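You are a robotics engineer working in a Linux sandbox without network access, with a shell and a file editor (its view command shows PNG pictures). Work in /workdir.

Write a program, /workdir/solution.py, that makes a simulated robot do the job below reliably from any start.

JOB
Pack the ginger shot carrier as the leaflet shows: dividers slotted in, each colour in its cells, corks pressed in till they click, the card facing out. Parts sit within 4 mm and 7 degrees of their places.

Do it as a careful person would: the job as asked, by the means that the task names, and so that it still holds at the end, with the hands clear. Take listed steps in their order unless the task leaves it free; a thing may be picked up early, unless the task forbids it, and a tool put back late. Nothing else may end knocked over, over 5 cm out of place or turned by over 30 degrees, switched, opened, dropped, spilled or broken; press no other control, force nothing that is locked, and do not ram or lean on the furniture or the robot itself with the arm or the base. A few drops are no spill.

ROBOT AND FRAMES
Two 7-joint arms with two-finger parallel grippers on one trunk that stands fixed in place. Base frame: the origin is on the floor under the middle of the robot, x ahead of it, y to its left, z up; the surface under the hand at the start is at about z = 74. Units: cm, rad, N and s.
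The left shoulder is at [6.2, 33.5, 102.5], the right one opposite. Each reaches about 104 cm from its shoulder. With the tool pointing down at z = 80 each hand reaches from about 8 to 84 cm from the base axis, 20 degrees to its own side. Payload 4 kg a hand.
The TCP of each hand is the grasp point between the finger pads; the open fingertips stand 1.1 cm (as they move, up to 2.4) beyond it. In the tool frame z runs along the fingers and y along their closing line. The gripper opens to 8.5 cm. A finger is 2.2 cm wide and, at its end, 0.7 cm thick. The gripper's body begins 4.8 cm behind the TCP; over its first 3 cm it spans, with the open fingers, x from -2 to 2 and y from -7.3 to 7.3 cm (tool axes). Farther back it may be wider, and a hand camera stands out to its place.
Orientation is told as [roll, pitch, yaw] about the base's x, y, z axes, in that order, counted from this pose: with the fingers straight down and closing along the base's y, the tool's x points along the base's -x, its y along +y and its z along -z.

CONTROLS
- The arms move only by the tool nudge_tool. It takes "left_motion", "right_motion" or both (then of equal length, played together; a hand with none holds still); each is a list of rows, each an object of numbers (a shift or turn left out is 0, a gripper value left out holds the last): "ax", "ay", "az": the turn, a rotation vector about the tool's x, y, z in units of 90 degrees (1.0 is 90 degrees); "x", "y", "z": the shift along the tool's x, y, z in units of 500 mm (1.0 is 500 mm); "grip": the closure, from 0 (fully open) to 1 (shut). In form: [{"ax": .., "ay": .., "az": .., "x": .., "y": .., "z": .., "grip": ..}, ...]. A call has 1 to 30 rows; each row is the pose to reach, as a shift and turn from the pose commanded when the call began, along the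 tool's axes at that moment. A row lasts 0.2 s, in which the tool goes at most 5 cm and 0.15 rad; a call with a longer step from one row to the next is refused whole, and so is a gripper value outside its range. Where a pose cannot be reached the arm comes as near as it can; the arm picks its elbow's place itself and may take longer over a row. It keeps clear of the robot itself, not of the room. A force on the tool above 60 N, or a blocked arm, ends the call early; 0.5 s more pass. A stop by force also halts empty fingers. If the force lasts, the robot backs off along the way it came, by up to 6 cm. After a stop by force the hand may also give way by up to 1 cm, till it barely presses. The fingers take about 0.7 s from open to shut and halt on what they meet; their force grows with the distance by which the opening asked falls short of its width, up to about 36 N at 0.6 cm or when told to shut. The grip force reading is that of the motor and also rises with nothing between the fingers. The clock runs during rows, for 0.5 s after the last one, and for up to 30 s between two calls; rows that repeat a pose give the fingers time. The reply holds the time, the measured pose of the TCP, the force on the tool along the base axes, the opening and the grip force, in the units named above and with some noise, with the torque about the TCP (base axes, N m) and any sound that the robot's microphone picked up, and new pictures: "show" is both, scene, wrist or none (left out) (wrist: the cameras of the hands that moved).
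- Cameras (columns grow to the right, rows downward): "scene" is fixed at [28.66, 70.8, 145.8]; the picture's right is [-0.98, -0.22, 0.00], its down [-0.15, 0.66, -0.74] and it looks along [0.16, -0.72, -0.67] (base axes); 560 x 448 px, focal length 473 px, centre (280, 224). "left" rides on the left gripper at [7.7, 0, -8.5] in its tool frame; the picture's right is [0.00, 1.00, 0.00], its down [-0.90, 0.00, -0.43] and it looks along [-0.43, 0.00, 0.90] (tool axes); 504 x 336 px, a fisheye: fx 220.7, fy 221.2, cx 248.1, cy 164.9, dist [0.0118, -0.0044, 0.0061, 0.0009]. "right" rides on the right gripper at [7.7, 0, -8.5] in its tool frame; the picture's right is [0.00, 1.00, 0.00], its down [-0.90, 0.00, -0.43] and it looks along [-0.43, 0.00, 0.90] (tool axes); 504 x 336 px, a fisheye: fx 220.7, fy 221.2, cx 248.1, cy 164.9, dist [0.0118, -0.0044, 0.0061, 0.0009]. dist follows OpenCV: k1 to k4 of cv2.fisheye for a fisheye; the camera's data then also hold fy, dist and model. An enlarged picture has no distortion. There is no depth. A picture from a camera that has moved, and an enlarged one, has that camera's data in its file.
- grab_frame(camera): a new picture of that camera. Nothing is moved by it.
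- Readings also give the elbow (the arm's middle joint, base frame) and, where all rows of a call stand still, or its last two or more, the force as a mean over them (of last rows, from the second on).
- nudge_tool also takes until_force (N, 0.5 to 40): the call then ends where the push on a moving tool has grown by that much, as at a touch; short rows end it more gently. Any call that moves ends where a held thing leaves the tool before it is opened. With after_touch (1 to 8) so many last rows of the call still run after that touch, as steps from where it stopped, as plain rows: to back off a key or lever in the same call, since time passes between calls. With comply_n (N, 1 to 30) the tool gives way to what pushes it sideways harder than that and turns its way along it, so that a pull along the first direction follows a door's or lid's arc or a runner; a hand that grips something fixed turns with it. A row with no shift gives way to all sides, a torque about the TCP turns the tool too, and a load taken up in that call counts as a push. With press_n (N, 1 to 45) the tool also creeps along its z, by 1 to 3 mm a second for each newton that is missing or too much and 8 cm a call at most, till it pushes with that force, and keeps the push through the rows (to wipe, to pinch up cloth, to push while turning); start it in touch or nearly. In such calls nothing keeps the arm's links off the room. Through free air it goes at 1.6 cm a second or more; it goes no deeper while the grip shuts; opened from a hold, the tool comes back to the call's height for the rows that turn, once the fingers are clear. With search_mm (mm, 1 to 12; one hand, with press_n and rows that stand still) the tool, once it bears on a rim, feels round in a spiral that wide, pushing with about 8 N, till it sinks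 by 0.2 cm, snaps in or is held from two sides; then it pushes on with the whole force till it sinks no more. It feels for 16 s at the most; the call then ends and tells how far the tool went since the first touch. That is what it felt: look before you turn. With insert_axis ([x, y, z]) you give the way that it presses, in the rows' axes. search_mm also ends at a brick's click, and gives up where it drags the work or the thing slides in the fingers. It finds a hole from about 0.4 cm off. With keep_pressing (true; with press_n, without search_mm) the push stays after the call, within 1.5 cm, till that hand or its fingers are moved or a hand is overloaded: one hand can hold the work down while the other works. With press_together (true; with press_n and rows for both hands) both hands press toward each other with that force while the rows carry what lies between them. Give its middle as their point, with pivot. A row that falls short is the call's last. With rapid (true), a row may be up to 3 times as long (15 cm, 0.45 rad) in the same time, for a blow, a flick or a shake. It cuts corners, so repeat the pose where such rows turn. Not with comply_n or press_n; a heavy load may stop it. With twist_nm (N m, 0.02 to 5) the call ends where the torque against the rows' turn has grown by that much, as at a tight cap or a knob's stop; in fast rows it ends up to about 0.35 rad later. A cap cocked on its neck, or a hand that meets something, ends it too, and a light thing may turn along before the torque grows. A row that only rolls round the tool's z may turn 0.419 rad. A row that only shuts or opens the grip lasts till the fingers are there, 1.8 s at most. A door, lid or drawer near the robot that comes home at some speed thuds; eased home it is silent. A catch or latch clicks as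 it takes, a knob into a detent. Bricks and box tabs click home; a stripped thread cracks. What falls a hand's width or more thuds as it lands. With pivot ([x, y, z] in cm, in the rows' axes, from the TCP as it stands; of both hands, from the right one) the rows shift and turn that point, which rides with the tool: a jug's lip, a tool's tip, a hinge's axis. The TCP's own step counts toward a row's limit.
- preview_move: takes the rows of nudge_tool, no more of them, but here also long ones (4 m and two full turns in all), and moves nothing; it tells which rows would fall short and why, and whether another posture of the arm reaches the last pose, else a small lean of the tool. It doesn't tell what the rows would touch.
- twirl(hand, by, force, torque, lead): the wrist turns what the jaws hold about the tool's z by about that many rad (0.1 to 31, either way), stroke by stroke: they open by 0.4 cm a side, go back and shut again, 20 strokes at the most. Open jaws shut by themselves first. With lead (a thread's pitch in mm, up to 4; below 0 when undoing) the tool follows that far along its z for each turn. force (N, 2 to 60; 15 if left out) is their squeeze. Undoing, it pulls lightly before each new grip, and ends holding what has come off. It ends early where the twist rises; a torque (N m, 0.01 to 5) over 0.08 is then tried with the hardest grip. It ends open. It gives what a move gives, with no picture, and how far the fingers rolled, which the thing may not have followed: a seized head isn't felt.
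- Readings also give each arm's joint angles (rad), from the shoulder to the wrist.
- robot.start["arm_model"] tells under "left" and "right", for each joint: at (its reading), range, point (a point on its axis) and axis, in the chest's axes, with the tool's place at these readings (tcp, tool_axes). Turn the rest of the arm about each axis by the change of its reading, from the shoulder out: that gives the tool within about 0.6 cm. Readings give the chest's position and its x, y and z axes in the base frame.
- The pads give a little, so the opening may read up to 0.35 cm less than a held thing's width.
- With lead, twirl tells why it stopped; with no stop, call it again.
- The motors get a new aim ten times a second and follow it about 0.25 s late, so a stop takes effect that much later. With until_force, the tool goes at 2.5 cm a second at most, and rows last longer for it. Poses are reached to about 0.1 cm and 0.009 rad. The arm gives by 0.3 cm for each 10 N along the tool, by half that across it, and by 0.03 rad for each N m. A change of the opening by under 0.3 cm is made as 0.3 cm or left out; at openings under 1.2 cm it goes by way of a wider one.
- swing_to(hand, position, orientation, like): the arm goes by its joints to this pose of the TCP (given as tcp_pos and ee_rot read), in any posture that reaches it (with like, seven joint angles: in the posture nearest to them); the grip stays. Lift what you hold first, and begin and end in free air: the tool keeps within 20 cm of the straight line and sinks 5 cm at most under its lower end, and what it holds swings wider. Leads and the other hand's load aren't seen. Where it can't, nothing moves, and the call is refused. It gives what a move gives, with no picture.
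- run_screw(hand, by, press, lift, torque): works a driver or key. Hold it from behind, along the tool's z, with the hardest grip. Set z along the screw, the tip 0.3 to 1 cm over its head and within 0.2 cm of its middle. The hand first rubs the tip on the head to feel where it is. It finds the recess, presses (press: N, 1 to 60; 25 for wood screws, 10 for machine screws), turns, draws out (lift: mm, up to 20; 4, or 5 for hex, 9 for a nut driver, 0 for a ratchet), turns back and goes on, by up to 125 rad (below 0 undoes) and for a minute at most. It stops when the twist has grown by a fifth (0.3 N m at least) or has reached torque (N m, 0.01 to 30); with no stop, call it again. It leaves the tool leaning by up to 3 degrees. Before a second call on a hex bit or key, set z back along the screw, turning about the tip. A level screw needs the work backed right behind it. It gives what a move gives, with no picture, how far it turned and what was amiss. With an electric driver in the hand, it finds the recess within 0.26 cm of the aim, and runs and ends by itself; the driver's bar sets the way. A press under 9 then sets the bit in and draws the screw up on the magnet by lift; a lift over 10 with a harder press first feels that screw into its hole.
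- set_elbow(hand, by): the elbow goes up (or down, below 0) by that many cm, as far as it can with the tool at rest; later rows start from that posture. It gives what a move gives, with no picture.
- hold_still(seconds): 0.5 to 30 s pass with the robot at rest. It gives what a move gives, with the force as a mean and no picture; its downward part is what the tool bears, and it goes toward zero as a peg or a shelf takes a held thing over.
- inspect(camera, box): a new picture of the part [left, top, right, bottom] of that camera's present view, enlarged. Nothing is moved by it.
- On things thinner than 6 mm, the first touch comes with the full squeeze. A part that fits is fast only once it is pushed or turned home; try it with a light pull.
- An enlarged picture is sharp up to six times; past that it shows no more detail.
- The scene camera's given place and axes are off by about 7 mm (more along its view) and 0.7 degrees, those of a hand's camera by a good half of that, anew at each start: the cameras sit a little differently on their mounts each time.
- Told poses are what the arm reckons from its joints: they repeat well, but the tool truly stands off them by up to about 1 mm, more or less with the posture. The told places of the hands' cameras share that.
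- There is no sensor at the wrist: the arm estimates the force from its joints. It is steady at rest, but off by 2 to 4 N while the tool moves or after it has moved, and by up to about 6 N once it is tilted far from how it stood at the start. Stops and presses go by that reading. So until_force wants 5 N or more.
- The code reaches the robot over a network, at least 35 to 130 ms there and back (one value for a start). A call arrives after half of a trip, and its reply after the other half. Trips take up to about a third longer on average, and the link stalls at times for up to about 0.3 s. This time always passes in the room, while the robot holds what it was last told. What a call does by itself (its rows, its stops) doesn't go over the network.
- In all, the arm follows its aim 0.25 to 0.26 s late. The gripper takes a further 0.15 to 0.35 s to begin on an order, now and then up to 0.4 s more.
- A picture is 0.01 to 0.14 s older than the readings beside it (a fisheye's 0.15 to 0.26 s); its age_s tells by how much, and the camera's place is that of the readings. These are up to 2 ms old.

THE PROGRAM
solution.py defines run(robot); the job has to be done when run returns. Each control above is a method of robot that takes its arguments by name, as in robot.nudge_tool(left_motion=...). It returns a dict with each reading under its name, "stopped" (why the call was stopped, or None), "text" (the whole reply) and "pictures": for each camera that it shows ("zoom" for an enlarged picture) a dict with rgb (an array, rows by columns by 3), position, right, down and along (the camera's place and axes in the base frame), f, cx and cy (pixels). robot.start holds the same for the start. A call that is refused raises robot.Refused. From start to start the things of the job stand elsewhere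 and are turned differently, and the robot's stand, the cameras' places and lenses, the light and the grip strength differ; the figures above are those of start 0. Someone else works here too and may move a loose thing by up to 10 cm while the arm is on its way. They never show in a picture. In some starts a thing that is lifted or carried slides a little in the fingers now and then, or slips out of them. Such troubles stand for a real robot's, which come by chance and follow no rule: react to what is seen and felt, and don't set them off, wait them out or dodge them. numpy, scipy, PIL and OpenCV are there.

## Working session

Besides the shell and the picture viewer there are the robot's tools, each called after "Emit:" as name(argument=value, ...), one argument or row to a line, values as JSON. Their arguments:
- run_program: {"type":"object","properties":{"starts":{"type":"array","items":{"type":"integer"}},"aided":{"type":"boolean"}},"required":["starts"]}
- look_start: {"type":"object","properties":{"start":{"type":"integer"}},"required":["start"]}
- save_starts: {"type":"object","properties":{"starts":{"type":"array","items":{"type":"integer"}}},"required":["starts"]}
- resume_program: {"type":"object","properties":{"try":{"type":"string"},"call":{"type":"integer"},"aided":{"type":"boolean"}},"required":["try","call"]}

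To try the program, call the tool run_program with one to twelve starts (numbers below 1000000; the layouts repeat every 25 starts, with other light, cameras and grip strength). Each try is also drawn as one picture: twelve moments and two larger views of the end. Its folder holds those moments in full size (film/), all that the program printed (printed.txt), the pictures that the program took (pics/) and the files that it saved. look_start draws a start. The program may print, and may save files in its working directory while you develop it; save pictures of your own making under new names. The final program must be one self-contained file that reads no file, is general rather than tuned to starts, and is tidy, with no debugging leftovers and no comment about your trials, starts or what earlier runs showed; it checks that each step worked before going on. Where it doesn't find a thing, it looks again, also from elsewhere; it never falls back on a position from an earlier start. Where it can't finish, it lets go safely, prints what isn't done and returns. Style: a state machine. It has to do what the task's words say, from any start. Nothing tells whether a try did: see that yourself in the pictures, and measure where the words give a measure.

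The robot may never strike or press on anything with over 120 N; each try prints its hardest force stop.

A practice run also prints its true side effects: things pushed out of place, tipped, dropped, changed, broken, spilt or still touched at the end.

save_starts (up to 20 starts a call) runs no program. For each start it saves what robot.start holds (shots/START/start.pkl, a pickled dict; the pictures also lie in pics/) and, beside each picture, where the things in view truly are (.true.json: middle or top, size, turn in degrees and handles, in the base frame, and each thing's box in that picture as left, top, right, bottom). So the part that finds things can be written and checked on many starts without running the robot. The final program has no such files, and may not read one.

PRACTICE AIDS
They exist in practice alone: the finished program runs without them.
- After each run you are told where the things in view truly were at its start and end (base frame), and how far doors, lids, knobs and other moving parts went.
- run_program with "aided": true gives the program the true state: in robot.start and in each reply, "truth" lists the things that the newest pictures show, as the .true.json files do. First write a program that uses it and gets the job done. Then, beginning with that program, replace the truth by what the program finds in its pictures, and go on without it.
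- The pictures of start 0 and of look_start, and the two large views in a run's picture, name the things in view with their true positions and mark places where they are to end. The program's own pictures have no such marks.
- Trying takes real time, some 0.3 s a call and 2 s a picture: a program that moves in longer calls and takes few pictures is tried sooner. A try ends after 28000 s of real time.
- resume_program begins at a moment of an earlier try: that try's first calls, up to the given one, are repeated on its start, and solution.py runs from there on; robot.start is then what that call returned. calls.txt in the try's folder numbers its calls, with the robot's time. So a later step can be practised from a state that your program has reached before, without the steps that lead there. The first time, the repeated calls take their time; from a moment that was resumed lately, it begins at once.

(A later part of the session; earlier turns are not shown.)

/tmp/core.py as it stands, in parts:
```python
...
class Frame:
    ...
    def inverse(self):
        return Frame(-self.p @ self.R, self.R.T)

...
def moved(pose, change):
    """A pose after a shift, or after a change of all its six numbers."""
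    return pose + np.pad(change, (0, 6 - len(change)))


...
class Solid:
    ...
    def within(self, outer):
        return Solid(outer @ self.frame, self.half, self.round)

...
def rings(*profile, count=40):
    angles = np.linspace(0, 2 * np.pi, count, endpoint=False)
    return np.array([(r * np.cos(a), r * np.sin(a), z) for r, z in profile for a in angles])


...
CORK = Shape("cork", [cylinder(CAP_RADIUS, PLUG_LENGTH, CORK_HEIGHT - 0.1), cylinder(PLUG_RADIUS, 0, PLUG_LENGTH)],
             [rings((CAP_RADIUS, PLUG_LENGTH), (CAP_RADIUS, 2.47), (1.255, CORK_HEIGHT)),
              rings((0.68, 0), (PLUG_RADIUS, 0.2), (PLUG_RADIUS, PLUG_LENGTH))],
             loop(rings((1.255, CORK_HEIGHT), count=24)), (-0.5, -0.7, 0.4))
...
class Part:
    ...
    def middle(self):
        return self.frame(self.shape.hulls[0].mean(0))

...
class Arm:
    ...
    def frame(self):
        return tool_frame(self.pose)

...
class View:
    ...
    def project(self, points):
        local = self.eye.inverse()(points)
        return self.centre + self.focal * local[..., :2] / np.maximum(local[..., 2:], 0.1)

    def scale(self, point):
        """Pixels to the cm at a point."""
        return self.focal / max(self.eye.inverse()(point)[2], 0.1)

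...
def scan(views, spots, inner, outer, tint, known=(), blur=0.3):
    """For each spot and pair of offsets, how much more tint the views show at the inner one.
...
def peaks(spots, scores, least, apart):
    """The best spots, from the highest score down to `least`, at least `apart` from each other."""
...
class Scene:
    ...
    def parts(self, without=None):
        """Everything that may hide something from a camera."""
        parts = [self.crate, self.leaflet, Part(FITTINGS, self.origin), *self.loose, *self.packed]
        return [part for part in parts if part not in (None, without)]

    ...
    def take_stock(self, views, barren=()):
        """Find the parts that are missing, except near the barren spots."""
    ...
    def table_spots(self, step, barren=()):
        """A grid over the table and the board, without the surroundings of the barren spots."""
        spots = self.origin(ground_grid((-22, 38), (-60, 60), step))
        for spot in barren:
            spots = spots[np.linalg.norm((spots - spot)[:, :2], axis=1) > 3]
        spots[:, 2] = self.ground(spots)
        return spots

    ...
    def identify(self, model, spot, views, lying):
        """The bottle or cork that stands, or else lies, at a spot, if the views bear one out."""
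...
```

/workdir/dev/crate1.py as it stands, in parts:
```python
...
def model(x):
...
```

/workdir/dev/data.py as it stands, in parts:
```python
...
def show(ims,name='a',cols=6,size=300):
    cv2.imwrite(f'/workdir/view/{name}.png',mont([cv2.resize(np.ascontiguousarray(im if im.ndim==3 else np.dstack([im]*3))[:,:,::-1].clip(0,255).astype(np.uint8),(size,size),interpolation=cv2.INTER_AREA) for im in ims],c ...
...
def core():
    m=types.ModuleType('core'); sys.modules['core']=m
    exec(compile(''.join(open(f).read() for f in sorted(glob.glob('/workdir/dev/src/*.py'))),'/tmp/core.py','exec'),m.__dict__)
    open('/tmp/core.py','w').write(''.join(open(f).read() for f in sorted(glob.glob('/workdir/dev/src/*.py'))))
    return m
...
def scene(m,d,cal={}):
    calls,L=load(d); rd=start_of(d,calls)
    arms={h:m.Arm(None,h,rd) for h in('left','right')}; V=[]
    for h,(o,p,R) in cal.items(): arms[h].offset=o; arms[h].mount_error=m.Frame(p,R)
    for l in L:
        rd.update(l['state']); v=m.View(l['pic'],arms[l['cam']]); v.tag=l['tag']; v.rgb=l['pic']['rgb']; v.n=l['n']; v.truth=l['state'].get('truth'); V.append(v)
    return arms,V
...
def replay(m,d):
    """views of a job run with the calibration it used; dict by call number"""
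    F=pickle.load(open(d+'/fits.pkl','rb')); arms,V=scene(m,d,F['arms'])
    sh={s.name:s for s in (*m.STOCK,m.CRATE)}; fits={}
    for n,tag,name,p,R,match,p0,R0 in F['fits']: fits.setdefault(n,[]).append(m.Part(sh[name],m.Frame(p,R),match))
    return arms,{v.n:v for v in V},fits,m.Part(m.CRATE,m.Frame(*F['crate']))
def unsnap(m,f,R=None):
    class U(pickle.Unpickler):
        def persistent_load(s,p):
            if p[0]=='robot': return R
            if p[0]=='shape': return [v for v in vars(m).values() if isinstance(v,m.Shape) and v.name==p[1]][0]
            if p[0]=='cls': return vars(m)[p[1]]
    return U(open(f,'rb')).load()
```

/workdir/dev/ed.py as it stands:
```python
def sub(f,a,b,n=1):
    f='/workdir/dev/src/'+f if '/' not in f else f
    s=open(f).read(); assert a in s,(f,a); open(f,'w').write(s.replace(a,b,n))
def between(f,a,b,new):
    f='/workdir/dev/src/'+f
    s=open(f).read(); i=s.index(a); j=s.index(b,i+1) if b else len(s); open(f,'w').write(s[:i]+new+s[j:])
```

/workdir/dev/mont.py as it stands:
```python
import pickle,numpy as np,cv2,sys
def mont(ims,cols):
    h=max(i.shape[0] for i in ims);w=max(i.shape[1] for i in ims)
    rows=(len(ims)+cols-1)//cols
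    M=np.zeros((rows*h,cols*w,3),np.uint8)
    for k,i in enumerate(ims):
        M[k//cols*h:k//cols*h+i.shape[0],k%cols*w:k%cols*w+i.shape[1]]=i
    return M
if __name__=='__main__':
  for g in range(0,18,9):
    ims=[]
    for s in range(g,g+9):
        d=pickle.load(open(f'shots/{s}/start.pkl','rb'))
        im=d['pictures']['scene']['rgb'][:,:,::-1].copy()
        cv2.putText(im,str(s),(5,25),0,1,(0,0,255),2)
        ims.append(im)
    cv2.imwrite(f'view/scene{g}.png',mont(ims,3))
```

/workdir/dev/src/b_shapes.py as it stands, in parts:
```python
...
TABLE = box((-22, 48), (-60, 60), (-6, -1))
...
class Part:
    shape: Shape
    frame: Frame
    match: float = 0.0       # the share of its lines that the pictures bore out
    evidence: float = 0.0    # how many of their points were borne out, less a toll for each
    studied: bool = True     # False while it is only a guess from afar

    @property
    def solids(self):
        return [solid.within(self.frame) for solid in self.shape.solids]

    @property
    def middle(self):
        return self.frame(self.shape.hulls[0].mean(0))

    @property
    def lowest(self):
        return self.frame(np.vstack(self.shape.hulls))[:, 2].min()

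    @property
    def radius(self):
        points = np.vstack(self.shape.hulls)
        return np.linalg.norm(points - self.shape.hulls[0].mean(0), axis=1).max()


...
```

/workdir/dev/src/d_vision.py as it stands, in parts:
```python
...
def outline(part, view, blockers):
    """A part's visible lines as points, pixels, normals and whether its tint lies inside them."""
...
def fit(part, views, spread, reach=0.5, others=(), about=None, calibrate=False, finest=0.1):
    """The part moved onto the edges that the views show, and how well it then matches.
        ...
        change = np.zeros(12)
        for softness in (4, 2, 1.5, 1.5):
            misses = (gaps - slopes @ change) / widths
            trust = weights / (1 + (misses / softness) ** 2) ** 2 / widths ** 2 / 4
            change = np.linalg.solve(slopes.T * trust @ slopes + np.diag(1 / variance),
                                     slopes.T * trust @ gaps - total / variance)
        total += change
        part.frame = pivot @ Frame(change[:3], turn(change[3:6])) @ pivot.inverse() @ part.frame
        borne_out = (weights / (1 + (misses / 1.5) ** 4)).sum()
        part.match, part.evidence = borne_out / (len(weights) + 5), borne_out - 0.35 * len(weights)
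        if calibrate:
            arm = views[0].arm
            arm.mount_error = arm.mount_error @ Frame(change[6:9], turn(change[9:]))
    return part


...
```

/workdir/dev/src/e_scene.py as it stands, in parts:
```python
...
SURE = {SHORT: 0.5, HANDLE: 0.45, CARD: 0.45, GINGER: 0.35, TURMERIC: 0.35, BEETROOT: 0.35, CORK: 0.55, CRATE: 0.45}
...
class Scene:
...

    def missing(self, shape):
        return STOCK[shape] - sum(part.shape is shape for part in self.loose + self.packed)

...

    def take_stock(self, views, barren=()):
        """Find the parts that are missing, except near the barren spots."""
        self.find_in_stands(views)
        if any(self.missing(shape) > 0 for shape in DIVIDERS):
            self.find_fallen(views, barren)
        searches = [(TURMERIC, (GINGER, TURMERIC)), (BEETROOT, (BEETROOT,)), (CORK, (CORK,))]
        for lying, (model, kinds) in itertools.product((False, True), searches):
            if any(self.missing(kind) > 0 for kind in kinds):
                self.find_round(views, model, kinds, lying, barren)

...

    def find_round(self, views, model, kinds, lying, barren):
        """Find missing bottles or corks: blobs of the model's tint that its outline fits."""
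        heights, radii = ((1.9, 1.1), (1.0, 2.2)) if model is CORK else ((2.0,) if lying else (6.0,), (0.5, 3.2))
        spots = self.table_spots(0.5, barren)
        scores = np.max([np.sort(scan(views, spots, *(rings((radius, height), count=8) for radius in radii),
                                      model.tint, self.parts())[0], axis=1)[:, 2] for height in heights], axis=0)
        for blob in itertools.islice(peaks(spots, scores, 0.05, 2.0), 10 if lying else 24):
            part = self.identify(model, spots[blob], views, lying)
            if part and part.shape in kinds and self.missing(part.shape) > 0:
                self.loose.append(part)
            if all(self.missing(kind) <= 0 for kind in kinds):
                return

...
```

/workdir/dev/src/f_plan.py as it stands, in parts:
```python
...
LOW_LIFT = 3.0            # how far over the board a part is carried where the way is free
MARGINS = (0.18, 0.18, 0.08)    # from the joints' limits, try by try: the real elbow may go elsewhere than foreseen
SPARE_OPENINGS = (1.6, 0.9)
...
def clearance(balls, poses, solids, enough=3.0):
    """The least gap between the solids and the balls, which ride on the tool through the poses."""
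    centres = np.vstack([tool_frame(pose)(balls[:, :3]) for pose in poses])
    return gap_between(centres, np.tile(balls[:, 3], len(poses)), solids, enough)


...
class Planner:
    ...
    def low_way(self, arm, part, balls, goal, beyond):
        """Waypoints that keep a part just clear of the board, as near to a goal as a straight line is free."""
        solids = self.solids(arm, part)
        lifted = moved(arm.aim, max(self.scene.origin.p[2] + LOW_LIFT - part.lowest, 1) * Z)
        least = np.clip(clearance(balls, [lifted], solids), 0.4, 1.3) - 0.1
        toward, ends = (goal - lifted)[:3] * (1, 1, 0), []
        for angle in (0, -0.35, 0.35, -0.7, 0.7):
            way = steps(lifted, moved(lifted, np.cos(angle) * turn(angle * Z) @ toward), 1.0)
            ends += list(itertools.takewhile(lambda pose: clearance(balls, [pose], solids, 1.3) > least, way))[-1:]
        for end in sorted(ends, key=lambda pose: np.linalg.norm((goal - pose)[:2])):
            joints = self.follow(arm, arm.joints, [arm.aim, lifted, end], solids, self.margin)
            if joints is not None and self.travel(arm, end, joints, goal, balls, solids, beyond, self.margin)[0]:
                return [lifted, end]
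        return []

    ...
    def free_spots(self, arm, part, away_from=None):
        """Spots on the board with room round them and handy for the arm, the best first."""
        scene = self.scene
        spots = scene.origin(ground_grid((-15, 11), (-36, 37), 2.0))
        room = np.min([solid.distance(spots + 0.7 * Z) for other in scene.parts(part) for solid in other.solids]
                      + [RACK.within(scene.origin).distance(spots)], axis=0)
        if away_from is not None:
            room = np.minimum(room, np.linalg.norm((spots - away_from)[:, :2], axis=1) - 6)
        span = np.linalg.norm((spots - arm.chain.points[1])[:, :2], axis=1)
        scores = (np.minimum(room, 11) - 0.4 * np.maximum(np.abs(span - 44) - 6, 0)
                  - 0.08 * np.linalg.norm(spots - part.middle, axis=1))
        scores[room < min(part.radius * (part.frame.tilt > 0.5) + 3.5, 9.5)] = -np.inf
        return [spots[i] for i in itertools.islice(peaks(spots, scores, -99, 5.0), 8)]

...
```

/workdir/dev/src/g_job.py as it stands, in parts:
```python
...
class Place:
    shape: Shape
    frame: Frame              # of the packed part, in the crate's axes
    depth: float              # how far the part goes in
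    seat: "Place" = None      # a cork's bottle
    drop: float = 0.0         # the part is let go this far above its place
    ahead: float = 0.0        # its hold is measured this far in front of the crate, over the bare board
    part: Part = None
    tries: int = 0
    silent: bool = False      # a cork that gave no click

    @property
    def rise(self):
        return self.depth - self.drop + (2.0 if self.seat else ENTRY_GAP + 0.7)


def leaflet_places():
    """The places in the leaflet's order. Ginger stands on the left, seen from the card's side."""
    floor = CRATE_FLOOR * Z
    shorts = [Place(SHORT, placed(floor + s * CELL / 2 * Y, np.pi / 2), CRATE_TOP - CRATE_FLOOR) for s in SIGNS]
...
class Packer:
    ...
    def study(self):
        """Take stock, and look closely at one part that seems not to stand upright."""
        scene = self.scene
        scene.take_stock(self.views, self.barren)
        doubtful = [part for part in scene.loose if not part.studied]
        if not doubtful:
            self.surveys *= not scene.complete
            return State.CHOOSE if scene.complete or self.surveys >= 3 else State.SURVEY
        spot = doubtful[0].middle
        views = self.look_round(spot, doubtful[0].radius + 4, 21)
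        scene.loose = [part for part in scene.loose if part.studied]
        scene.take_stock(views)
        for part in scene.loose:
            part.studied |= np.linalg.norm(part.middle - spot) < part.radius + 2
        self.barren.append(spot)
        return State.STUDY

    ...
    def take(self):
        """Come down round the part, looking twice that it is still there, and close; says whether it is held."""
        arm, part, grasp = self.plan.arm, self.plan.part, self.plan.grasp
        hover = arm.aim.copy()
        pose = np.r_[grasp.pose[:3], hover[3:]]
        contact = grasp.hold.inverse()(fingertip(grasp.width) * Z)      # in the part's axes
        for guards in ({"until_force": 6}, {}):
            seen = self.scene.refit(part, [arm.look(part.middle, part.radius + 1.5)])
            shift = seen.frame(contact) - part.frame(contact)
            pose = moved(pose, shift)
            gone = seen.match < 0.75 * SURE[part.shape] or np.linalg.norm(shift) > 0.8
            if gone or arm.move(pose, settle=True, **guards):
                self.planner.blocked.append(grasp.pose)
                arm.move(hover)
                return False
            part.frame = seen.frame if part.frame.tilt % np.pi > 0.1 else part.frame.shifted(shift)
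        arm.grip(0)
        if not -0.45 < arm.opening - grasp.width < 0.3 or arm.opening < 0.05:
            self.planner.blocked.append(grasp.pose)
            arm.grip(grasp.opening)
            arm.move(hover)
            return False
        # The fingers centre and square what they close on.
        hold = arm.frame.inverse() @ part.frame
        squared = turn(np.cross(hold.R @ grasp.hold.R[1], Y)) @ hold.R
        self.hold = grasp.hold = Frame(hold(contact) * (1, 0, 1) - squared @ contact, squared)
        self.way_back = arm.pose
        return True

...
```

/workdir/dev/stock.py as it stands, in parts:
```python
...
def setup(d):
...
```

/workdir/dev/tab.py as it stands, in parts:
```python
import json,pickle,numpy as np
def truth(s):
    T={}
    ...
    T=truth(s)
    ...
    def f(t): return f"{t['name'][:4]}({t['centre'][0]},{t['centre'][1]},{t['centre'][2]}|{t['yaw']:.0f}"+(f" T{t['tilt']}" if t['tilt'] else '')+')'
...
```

```bash
cd /workdir/dev && cat > /tmp/t.py <<'E'
from data import *
m=core(); arms,V,fits,crate=replay(m,'/workdir/runs/036_start100')
c=np.array([66.1,-19.8,75.3]); ims=[]
for n,v in V.items():
    if 540<n<=554 or 586<n<=595:
        u=v.project(c); k=int(5*v.scale(c)); ims.append(cv2.getRectSubPix(v.rgb,(2*k,2*k),tuple(map(float,u))))
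        print(n,[(t['centre'],t['tilt']) for t in (v.truth['things'] if isinstance(v.truth,dict) else v.truth) if 'cork' in t['name'] and t['centre'][0]>60 and t['centre'][1]>-27])
show(ims,'a',4,280)
E
./P /tmp/t.py
```

```text
542 [([64.4, -24.1, 75.3], 60), ([66.2, -19.8, 75.3], 180)]
544 [([64.4, -24.1, 75.3], 60), ([66.2, -19.8, 75.3], 180)]
549 [([64.4, -24.1, 75.3], 60), ([66.2, -19.8, 75.3], 180)]
552 [([64.4, -24.1, 75.3], 60), ([66.2, -19.8, 75.3], 180)]
554 [([64.4, -24.1, 75.3], 60), ([66.2, -19.8, 75.3], 180)]
589 [([64.4, -24.1, 75.3], 60), ([66.2, -19.8, 75.3], 180)]
592 [([64.4, -24.1, 75.3], 60), ([66.2, -19.8, 75.3], 180)]
595 [([64.4, -24.1, 75.3], 60), ([66.2, -19.8, 75.3], 180)]
```

View /workdir/view/a.png

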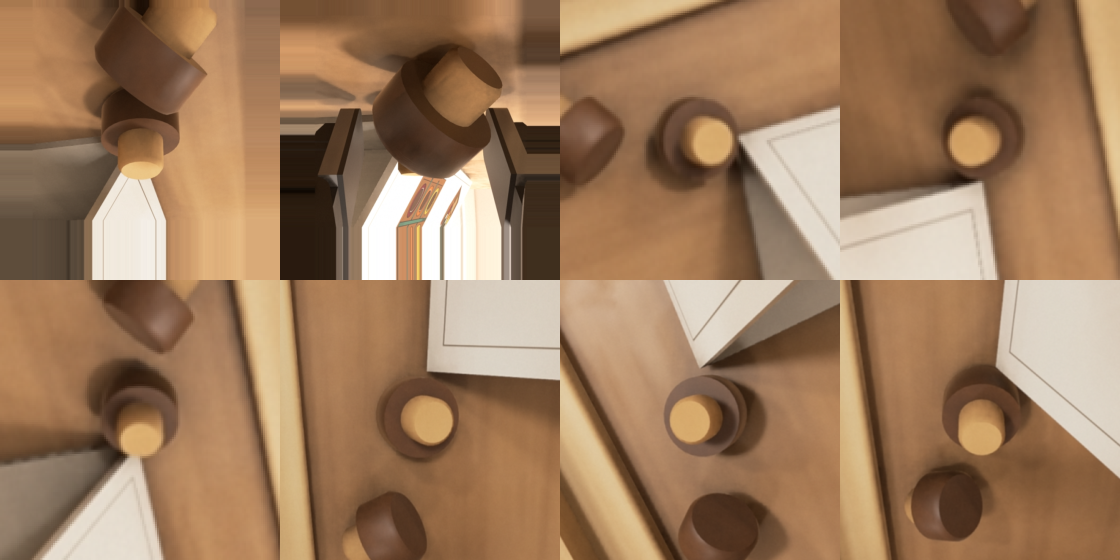

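```bash
cd /workdir/dev && cat stock.py; cat > /tmp/t.py <<'E'
from data import *
m=core(); d='/workdir/runs/036_start100'; arms,V,fits,crate=replay(m,d)
class R: pass
for lo,hi in((545,554),(554,586),(586,595),(621,630)):
    S=unsnap(m,d+'/snap539.pkl',R()).scene; c=np.array([66.1,-19.8,74])
    S.loose=[p for p in S.loose if np.linalg.norm(p.middle-c)>2]
    vs=[v for n,v in V.items() if lo<n<=hi]
    spots=S.table_spots(.5); near=np.linalg.norm((spots-c)[:,:2],axis=1)<.6
    for h in(1.9,1.1):
        sc,cn=m.scan(vs,spots[near],m.rings((1.0,h),count=8),m.rings((2.2,h),count=8),m.CORK.tint,S.parts()); k=np.argmax(np.sort(sc,1)[:,2]); print(h,sc[k].round(2),cn[k])
    for ly in(False,True):
        p=S.identify(m.CORK,spots[near][k],vs,ly); print(lo,ly,p and (p.middle,p.frame.tilt,p.match))
    S.take_stock(vs); print([(p.middle.round(1).tolist(),round(p.frame.tilt,2)) for p in S.loose if p.shape is m.CORK])
print(S.leaflet.frame.p,S.leaflet.frame.yaw)
E
./P /tmp/t.py
```

```text
"""stock.py run... : replay the first survey + study views offline, print what is found against the truth"""
import sys; sys.path.insert(0,'/workdir/dev')
import os; os.chdir('/workdir')
from data import *
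import tab,time
m=core()
def setup(d):
    arms,V,fits,crate=replay(m,d); n=int(d.split('start')[1]); T=truth_parts(m,tab.truth(n%25))
    C=[t for t in T if t.shape is m.CARD][0].frame.p-[14.5,0,0]
    groups=[]
    for v in V.values():
        if v.tag not in('survey','study'):
            if groups: break
            continue
        if not groups or v.tag!=groups[-1][-1].tag or (v.tag=='study' and len(groups[-1])==3): groups.append([])
        groups[-1].append(v)
    first=[l for l in open(d+'/log.txt') if l.startswith('== find_crate')][0]
    p=np.array(first.split('[')[1].split(']')[0].split(),float)
    S=m.Scene(m.Part(m.CRATE,m.placed(p))); S.find_leaflet(groups[0])
    for t in T: t.frame.p+=p-C
    return S,groups,T
def rep(parts,T,all=False):
    out=[]
    for p in parts:
        cen=lambda p:p.frame(np.vstack(p.shape.hulls)[:,2].max()/2*m.Z)
        t=min(T,key=lambda t:np.linalg.norm(cen(t)-cen(p))); e=np.linalg.norm(cen(t)-cen(p)); a=np.degrees(abs(t.frame.tilt-p.frame.tilt))
        bad=t.shape is not p.shape or e>.35 or a>8
        if bad or all or not p.studied or t.frame.tilt>.05: out.append(f"{'BAD:' if bad else ''}{p.shape.name[:2]}{'' if p.studied else '?'}({p.middle[0]:.0f},{p.middle[1]:.0f})T{np.degrees(p.frame.tilt):.0f} m{p.match:.2f} e{e:.1f} a{a:.0f};")
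    return ' '.join(out)
if __name__=='__main__':
  for d in sys.argv[1:]:
   for d in sorted(glob.glob('runs/'+d)):
    S,G,T=setup(d); t=time.process_time(); S.take_stock(G[0]); dt=time.process_time()-t
    print(d[5:],f'{dt:.0f}s miss{sum(S.missing(s) for s in m.STOCK)}',rep(S.loose,T))
    for g in G[1:]:
        if g[0].tag!='study': break
        old=S.loose=[p for p in S.loose if p.studied][:]; k=len(old); S.take_stock(g); print('      close:',rep(S.loose[k:],T,True),flush=True)
        for p in S.loose: p.studied=True
1.9 [ 0.09  0.09  0.   -0.06 -0.1   0.02  0.21  0.33] [3. 3. 0. 3. 3. 3. 3. 3.]
1.1 [ 0.07 -0.26 -0.09  0.24  0.3   0.31  0.24  0.29] [3. 3. 3. 3. 3. 3. 3. 3.]
545 False None
545 True (array([ 66.095, -19.816,  74.627]), np.float64(3.1415349925843032), np.float64(0.7276305789911529))
[([36.7, -42.8, 75.5], np.float64(1.56)), ([69.0, -33.0, 74.5], np.float64(3.14)), ([65.0, -23.8, 75.6], np.float64(1.04)), ([66.1, -19.8, 74.6], np.float64(3.14))]
1.9 [ 0.06 -0.01  0.   -0.24 -0.2   0.02  0.2   0.09] [3. 1. 0. 3. 3. 2. 3. 2.]
1.1 [-0.18 -0.2   0.08  0.27  0.29  0.28  0.18  0.03] [3. 1. 3. 3. 3. 4. 3. 4.]
554 False None
554 True (array([ 66.138, -19.74 ,  74.533]), np.float64(3.141565906731839), np.float64(0.7437904847037444))
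[([36.7, -42.8, 75.5], np.float64(1.56)), ([69.0, -33.0, 74.5], np.float64(3.14)), ([65.0, -23.8, 75.6], np.float64(1.04)), ([66.1, -19.7, 74.5], np.float64(3.14))]
1.9 [ 0.06  0.    0.14  0.24  0.18  0.01 -0.13 -0.21] [3. 0. 3. 3. 3. 3. 3. 3.]
1.1 [ 0.05 -0.21  0.08  0.17  0.16  0.07  0.07  0.02] [3. 2. 3. 3. 3. 3. 3. 3.]
586 False None
586 True (array([ 66.166, -19.742,  74.452]), np.float64(3.1415209229936174), np.float64(0.8460109342542702))
[([36.7, -42.8, 75.5], np.float64(1.56)), ([69.0, -33.0, 74.5], np.float64(3.14)), ([65.0, -23.8, 75.6], np.float64(1.04))]
1.9 [ 0.   -0.13 -0.06  0.14  0.15  0.03  0.03  0.06] [3. 3. 3. 3. 3. 3. 3. 3.]
1.1 [ 0.04 -0.21  0.08  0.17  0.16  0.08  0.07  0.02] [3. 2. 3. 3. 3. 3. 3. 3.]
621 False None
621 True (array([ 66.17 , -19.739,  74.488]), np.float64(3.141522880670682), np.float64(0.86698324470202))
[([36.7, -42.8, 75.5], np.float64(1.56)), ([69.0, -33.0, 74.5], np.float64(3.14)), ([65.0, -23.8, 75.6], np.float64(1.04))]
[68.171  2.757 74.283] -0.07260605125485194
```

```bash
cd /workdir/dev && cat > /tmp/t.py <<'E'
import sys; from stock import *
for d in sorted(glob.glob('runs/03[0136]*'))[int(sys.argv[1])::2]:
    try: S,G,T=setup(d)
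    except Exception as e: continue
    odd=[t for t in T if t.shape is m.CORK and t.frame.tilt>.3]
    if not odd: continue
    S.loose=[t for t in T if t not in odd]; spots=S.table_spots(.5); s=d[5:]
    sc=[np.sort(m.scan(G[0],spots,m.rings((1.0,h),count=8),m.rings((2.2,h),count=8),m.CORK.tint,S.parts())[0],1) for h in(1.9,1.1)]
    for name,f in(('3rd',lambda a:a[:,2]),('mid',lambda a:a[:,2:5].mean(1)),('med',lambda a:a[:,3])):
        scores=np.max([f(a) for a in sc],0); P=list(m.itertools.islice(m.peaks(spots,scores,-.05,2.0),40)); s+=' | '+name
        for t in odd:
            k=next((i for i,p in enumerate(P) if np.linalg.norm((spots[p]-t.middle)[:2])<1.3),None)
            s+=f" {'U' if t.frame.tilt>3 else 'L'}{k}:{scores[P[k]]:.2f}" if k is not None else ' none'
        s+=f' n{(scores[P]>.05).sum()}'
    print(s,flush=True)
E
(./P /tmp/t.py 0 > /tmp/o1 2>&1 & ./P /tmp/t.py 1 > /tmp/o2 2>&1; wait; cat /tmp/o1 /tmp/o2 | cut -c1-200)
```

```text
030_start0 | 3rd U1:0.18 L0:0.21 U7:0.10 n25 | mid U2:0.19 L0:0.22 U7:0.14 n40 | med U0:0.27 L2:0.24 U4:0.18 n40
030_start3 | 3rd none n28 | mid none n40 | med L0:0.23 n40
030_start7 | 3rd L12:0.10 U1:0.20 L0:0.21 n34 | mid L13:0.12 U0:0.24 L1:0.23 n40 | med L22:0.12 U0:0.28 L1:0.26 n40
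031_start10 | 3rd U1:0.19 n16 | mid U1:0.22 n40 | med U1:0.24 n40
031_start14 | 3rd L29:0.04 n23 | mid none n40 | med L0:0.25 n40
031_start23 | 3rd L0:0.25 n27 | mid L0:0.26 n40 | med L0:0.28 n40
033_start105 | 3rd U0:0.18 L10:0.09 n40 | mid U1:0.20 L15:0.11 n40 | med U1:0.23 L15:0.13 n40
036_start100 | 3rd none L0:0.25 U9:0.10 n36 | mid U1:0.21 L0:0.27 U5:0.17 n40 | med U1:0.26 L0:0.30 U4:0.23 n40
036_start110 | 3rd U0:0.18 n18 | mid U0:0.24 n40 | med U0:0.26 n40
036_start121 | 3rd L0:0.25 n33 | mid L0:0.26 n40 | med L0:0.25 n40
030_start2 | 3rd L12:0.07 n29 | mid none n40 | med L1:0.21 n40
030_start6 | 3rd U24:0.06 L0:0.25 n26 | mid U31:0.07 L0:0.26 n40 | med none L0:0.26 n40
030_start8 | 3rd L0:0.27 n26 | mid L0:0.28 n40 | med L1:0.29 n40
031_start11 | 3rd L0:0.17 n31 | mid L0:0.22 n40 | med L1:0.25 n40
031_start13 | 3rd U0:0.20 n15 | mid U0:0.25 n40 | med U0:0.25 n40
031_start15 | 3rd U1:0.17 U0:0.22 n33 | mid U1:0.21 U0:0.24 n40 | med U2:0.26 U1:0.27 n40
031_start21 | 3rd L0:0.22 n25 | mid L0:0.23 n40 | med L0:0.27 n40
033_start116 | 3rd U8:0.09 n31 | mid U0:0.22 n40 | med U0:0.30 n40
033_start23 | 3rd L0:0.26 n28 | mid L0:0.27 n40 | med L0:0.27 n40
036_start108 | 3rd L0:0.25 n21 | mid L0:0.26 n40 | med L0:0.28 n40
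036_start114 | 3rd none n38 | mid L0:0.27 n40 | med L0:0.27 n40
036_start123 | 3rd L0:0.29 n30 | mid L0:0.29 n40 | med L0:0.29 n40
```

```bash
cd /workdir/dev && cat > /tmp/e.py <<'E'
from ed import *
sub('e_scene.py','''    def take_stock(self, views, barren=()):
        """Find the parts that are missing, except near the barren spots."""''','''    def take_stock(self, views, barren=(), likely=()):
        """Find the parts that are missing: first at the likely spots, and not near the barren ones."""''')
sub('e_scene.py','self.find_round(views, model, kinds, lying, barren)','self.find_round(views, model, kinds, lying, barren, likely)')
between('e_scene.py','    def find_round','            part = self.identify(model','''    def find_round(self, views, model, kinds, lying, barren, likely):
        """Find missing bottles or corks: blobs that stand out by the model's tint to most sides, and fit its outline."""
        heights, radii = ((1.9, 1.1), (1.0, 2.2)) if model is CORK else ((2.0,) if lying else (6.0,), (0.5, 3.2))
        spots, dull_sides = self.table_spots(0.5, barren), 3 if lying and model is CORK else 2
        scores = np.max([np.sort(scan(views, spots, *(rings((radius, height), count=8) for radius in radii),
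                                      model.tint, self.parts())[0])[:, dull_sides] for height in heights], axis=0)
        for spot in likely if lying else ():
            scores += np.linalg.norm((spots - spot)[:, :2], axis=1) < 0.4
        for blob in itertools.islice(peaks(spots, scores, 0.05, 2.0), 16 if lying else 24):
''')
sub('g_job.py','''        scene.take_stock(views)
''','''        scene.take_stock(views, likely=[spot])
''')
# hidden is not gone
sub('b_shapes.py','''    evidence: float = 0.0    # how many of their points were borne out, less a toll for each
''','''    points: int = 0          # how many points of its lines were in view
''')
sub('b_shapes.py','''    @property
    def solids(self):
        return [solid.within(self.frame)''','''    @property
    def evidence(self):
        """How many points were borne out, less a toll for each that was in view."""
        return self.match * (self.points + 5) - 0.35 * self.points

    @property
    def solids(self):
        return [solid.within(self.frame)''')
sub('d_vision.py','''        borne_out = (weights / (1 + (misses / 1.5) ** 4)).sum()
        part.match, part.evidence = borne_out / (len(weights) + 5), borne_out - 0.35 * len(weights)
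''','''        part.points = len(weights)
        part.match = (weights / (1 + (misses / 1.5) ** 4)).sum() / (part.points + 5)
''')
sub('g_job.py','''            shift = seen.frame(contact) - part.frame(contact)
            pose = moved(pose, shift)
            gone = seen.match < 0.75 * SURE[part.shape] or np.linalg.norm(shift) > 0.8
''','''            hidden = seen.points < 20
            seen = part if hidden else seen
            shift = seen.frame(contact) - part.frame(contact)
            pose = moved(pose, shift)
            gone = not hidden and (seen.match < 0.75 * SURE[part.shape] or np.linalg.norm(shift) > 0.8)
''')
# keep off the table's edge
sub('f_plan.py','''        toward, ends = (goal - lifted)[:3] * (1, 1, 0), []
''','''        brink = min(self.scene.from_edge(lifted[:3]), SAFE_FROM_EDGE) - 0.1
        toward, ends = (goal - lifted)[:3] * (1, 1, 0), []

        def free(pose):
            return clearance(balls, [pose], solids, 1.3) > least and self.scene.from_edge(pose[:3]) > brink

''')
sub('f_plan.py','itertools.takewhile(lambda pose: clearance(balls, [pose], solids, 1.3) > least, way)','itertools.takewhile(free, way)')
sub('f_plan.py','''MARGINS = ''','''SAFE_FROM_EDGE = 13.0     # a bottle that falls over so far from the table's edge stays on it
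MARGINS = ''')
sub('f_plan.py','''                  - 0.08 * np.linalg.norm(spots - part.middle, axis=1))''','''                  - 0.08 * np.linalg.norm(spots - part.middle, axis=1)
                  - 0.5 * np.maximum(SAFE_FROM_EDGE - scene.from_edge(spots), 0))''')
sub('e_scene.py','''    def missing(self, shape):''','''    def from_edge(self, points):
        """How far the points lie within the table's nearest edge."""
        return (TABLE.half - np.abs((self.origin @ TABLE.frame).inverse()(points)))[..., :2].min(-1)

    def missing(self, shape):''')
E
./P /tmp/e.py; cat > /tmp/t.py <<'E'
from data import *
m=core()
import collections
class R: pass
N=collections.defaultdict(list)
for run in ('036_start100','033_start105','033_start116'):
    d='/workdir/runs/'+run; arms,V,fits,crate=replay(m,d); snaps=sorted(int(f.split('snap')[1][:-4]) for f in glob.glob(d+'/snap*'))
    for n,v in V.items():
        if v.tag=='grasp' and n in fits:
            S=unsnap(m,d+f'/snap{max(s for s in snaps if s<n)}.pkl',R()).scene; p=fits[n][0]
            others=[o for o in S.parts() if np.linalg.norm(o.middle-p.middle)>1.5]
            q=m.fit(p,[v],m.FLAT,.7,others); N[p.shape.name[:4]].append((q.points,round(q.match,2)))
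for k,v in N.items(): print(k,sorted(v)[:6],sorted(v)[-1],'minmatch',sorted(v,key=lambda x:x[1])[:3])
E
./P /tmp/t.py | sed 's/np.float64//g'; (./P stock.py '030_start[0367]' '033_start105' > /tmp/o1 2>&1 & ./P stock.py '036_start1[01][04]' 030_start2 031_start14 > /tmp/o2 2>&1; wait; cat /tmp/o1 /tmp/o2 | cut -c1-200)
```

```text
shor [(75, (0.76)), (77, (0.75)), (82, (0.58)), (87, (0.45)), (87, (0.58)), (87, (0.66))] (98, (0.67)) minmatch [(87, (0.45)), (88, (0.5)), (82, (0.58))]
hand [(70, (0.61)), (71, (0.61)), (72, (0.74)), (87, (0.56)), (87, (0.57)), (88, (0.71))] (88, (0.71)) minmatch [(87, (0.56)), (87, (0.57)), (71, (0.61))]
ging [(85, (0.7)), (86, (0.51)), (86, (0.58)), (86, (0.63)), (86, (0.64)), (86, (0.67))] (87, (0.69)) minmatch [(86, (0.51)), (86, (0.58)), (86, (0.63))]
turm [(83, (0.53)), (84, (0.7)), (85, (0.46)), (85, (0.6)), (86, (0.52)), (86, (0.54))] (87, (0.69)) minmatch [(85, (0.46)), (86, (0.52)), (83, (0.53))]
beet [(80, (0.63)), (86, (0.59)), (86, (0.59)), (86, (0.62)), (86, (0.62)), (86, (0.63))] (87, (0.72)) minmatch [(86, (0.59)), (86, (0.59)), (86, (0.62))]
cork [(6, (0.09)), (76, (0.76)), (89, (0.71)), (89, (0.72)), (89, (0.78)), (89, (0.82))] (107, (0.81)) minmatch [(6, (0.09)), (105, (0.53)), (99, (0.64))]
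card [(82, (0.8)), (83, (0.89)), (83, (0.9)), (97, (0.75)), (101, (0.8)), (101, (0.84))] (101, (0.84)) minmatch [(97, (0.75)), (82, (0.8)), (101, (0.8))]
030_start0 12s miss0 co?(69,-33)T180 m0.81 e0.1 a0; co?(37,-43)T90 m0.81 e0.1 a0; co?(66,-20)T180 m0.78 e0.1 a0;
      close: co?(37,-43)T90 m0.86 e0.1 a0;
      close: co?(69,-33)T180 m0.86 e0.1 a0;
      close: 
030_start3 9s miss0 co?(72,-15)T61 m0.58 e0.2 a0;
      close: co?(72,-15)T60 m0.73 e0.1 a1;
030_start6 26s miss1 tu?(40,-45)T89 m0.71 e0.2 a1; co?(70,-30)T60 m0.80 e0.1 a0;
      close: tu?(40,-45)T89 m0.58 e0.1 a1; co?(37,-45)T180 m0.84 e0.1 a0;
      close: co?(70,-30)T60 m0.81 e0.1 a0;
030_start7 24s miss1 co?(73,-23)T180 m0.85 e0.1 a0; co?(45,-38)T90 m0.74 e0.1 a0;
      close: co?(45,-38)T90 m0.82 e0.1 a0;
      close: co?(73,-23)T180 m0.85 e0.1 a0;
033_start105 27s miss0 tu?(38,-49)T90 m0.70 e0.1 a0; gi?(43,24)T0 m0.43 e0.1 a0; co?(62,-50)T180 m0.90 e0.1 a0; co?(70,-24)T89 m0.57 e0.1 a1;
      close: tu?(38,-49)T90 m0.63 e0.1 a0;
      close: gi(43,24)T0 m0.55 e0.1 a0;
      close: co?(62,-50)T180 m0.83 e0.1 a0;
      close: co?(70,-24)T90 m0.84 e0.1 a0;
036_start100 13s miss0 co?(37,-43)T89 m0.72 e0.2 a1; co?(69,-33)T180 m0.83 e0.0 a0; co?(66,-20)T180 m0.76 e0.2 a0;
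      close: co?(37,-43)T89 m0.73 e0.2 a1;
      close: co?(69,-33)T180 m0.81 e0.1 a0;
      close: co?(66,-20)T180 m0.81 e0.1 a0;
036_start110 14s miss0 tu?(77,-33)T90 m0.59 e0.1 a0; be?(63,47)T89 m0.62 e0.2 a1; co?(47,-46)T180 m0.84 e0.1 a0;
      close: tu?(77,-33)T90 m0.62 e0.1 a0;
      close: be?(63,47)T89 m0.56 e0.1 a1; BAD:co?(63,44)T90 m0.59 e3.5 a0;
      close: 
036_start114 8s miss0 co?(65,-47)T59 m0.84 e0.1 a1;
      close: co?(65,-47)T60 m0.82 e0.1 a0;
030_start2 10s miss0 co?(64,-30)T60 m0.76 e0.1 a1;
      close: co?(64,-30)T61 m0.85 e0.1 a0;
031_start14 9s miss0 co?(65,-47)T59 m0.83 e0.1 a1;
      close: co?(65,-47)T60 m0.82 e0.1 a0;
```

```bash
cd /workdir; ls dev dev/src; wc -l dev/src/*.py; cat dev/build.sh; cat dev/P
```

```text
dev:
L.sh
P
base0.py
build.sh
collect.py
crate0.py
crate1.py
data.py
ed.py
fall_all.sh
fallen.py
falls.py
fit0.py
geo.py
he0.npy
heL.npy
heR.npy
leaf.py
leaflets.pkl
meas.py
meas2.py
meas3.py
mm.py
mock.py
mont.py
mover.py
ov.py
rec.py
recal.py
rect.py
res.py
slides.py
slips.py
src
stock.py
t1.py
t2.py
t3.py
t4.py
t5.py
tab.py
trace.py
why.py
whysnap.py
x_drop.py
x_slip.py

dev/src:
a_geometry.py
b_shapes.py
c_arm.py
d_vision.py
e_scene.py
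f_plan.py
g_job.py
   144 dev/src/a_geometry.py
   153 dev/src/b_shapes.py
   183 dev/src/c_arm.py
   247 dev/src/d_vision.py
   275 dev/src/e_scene.py
   394 dev/src/f_plan.py
   591 dev/src/g_job.py
  1987 total
#!/bin/bash
# [STOP_AT=n] [RESUME=runs/x/snapN.pkl] build.sh [extra dev file]  -> dev build with tracing
cd /workdir && cat dev/src/*.py dev/rec.py > solution.py && echo "STOP_AT=${STOP_AT:-99}" >> solution.py && echo "RESUME='$([ -n "$RESUME" ] && base64 -w0 $RESUME)'" >> solution.py && echo "BASE='$RESUME'" >> solution.py && cat dev/trace.py "$@" >> solution.py && python3 -c "import ast;ast.parse(open('solution.py').read())" && wc -l solution.py
#!/bin/bash
cd /workdir/dev; PYTHONPATH=$PYTHONPATH:/workdir/dev python3 "$@"
```

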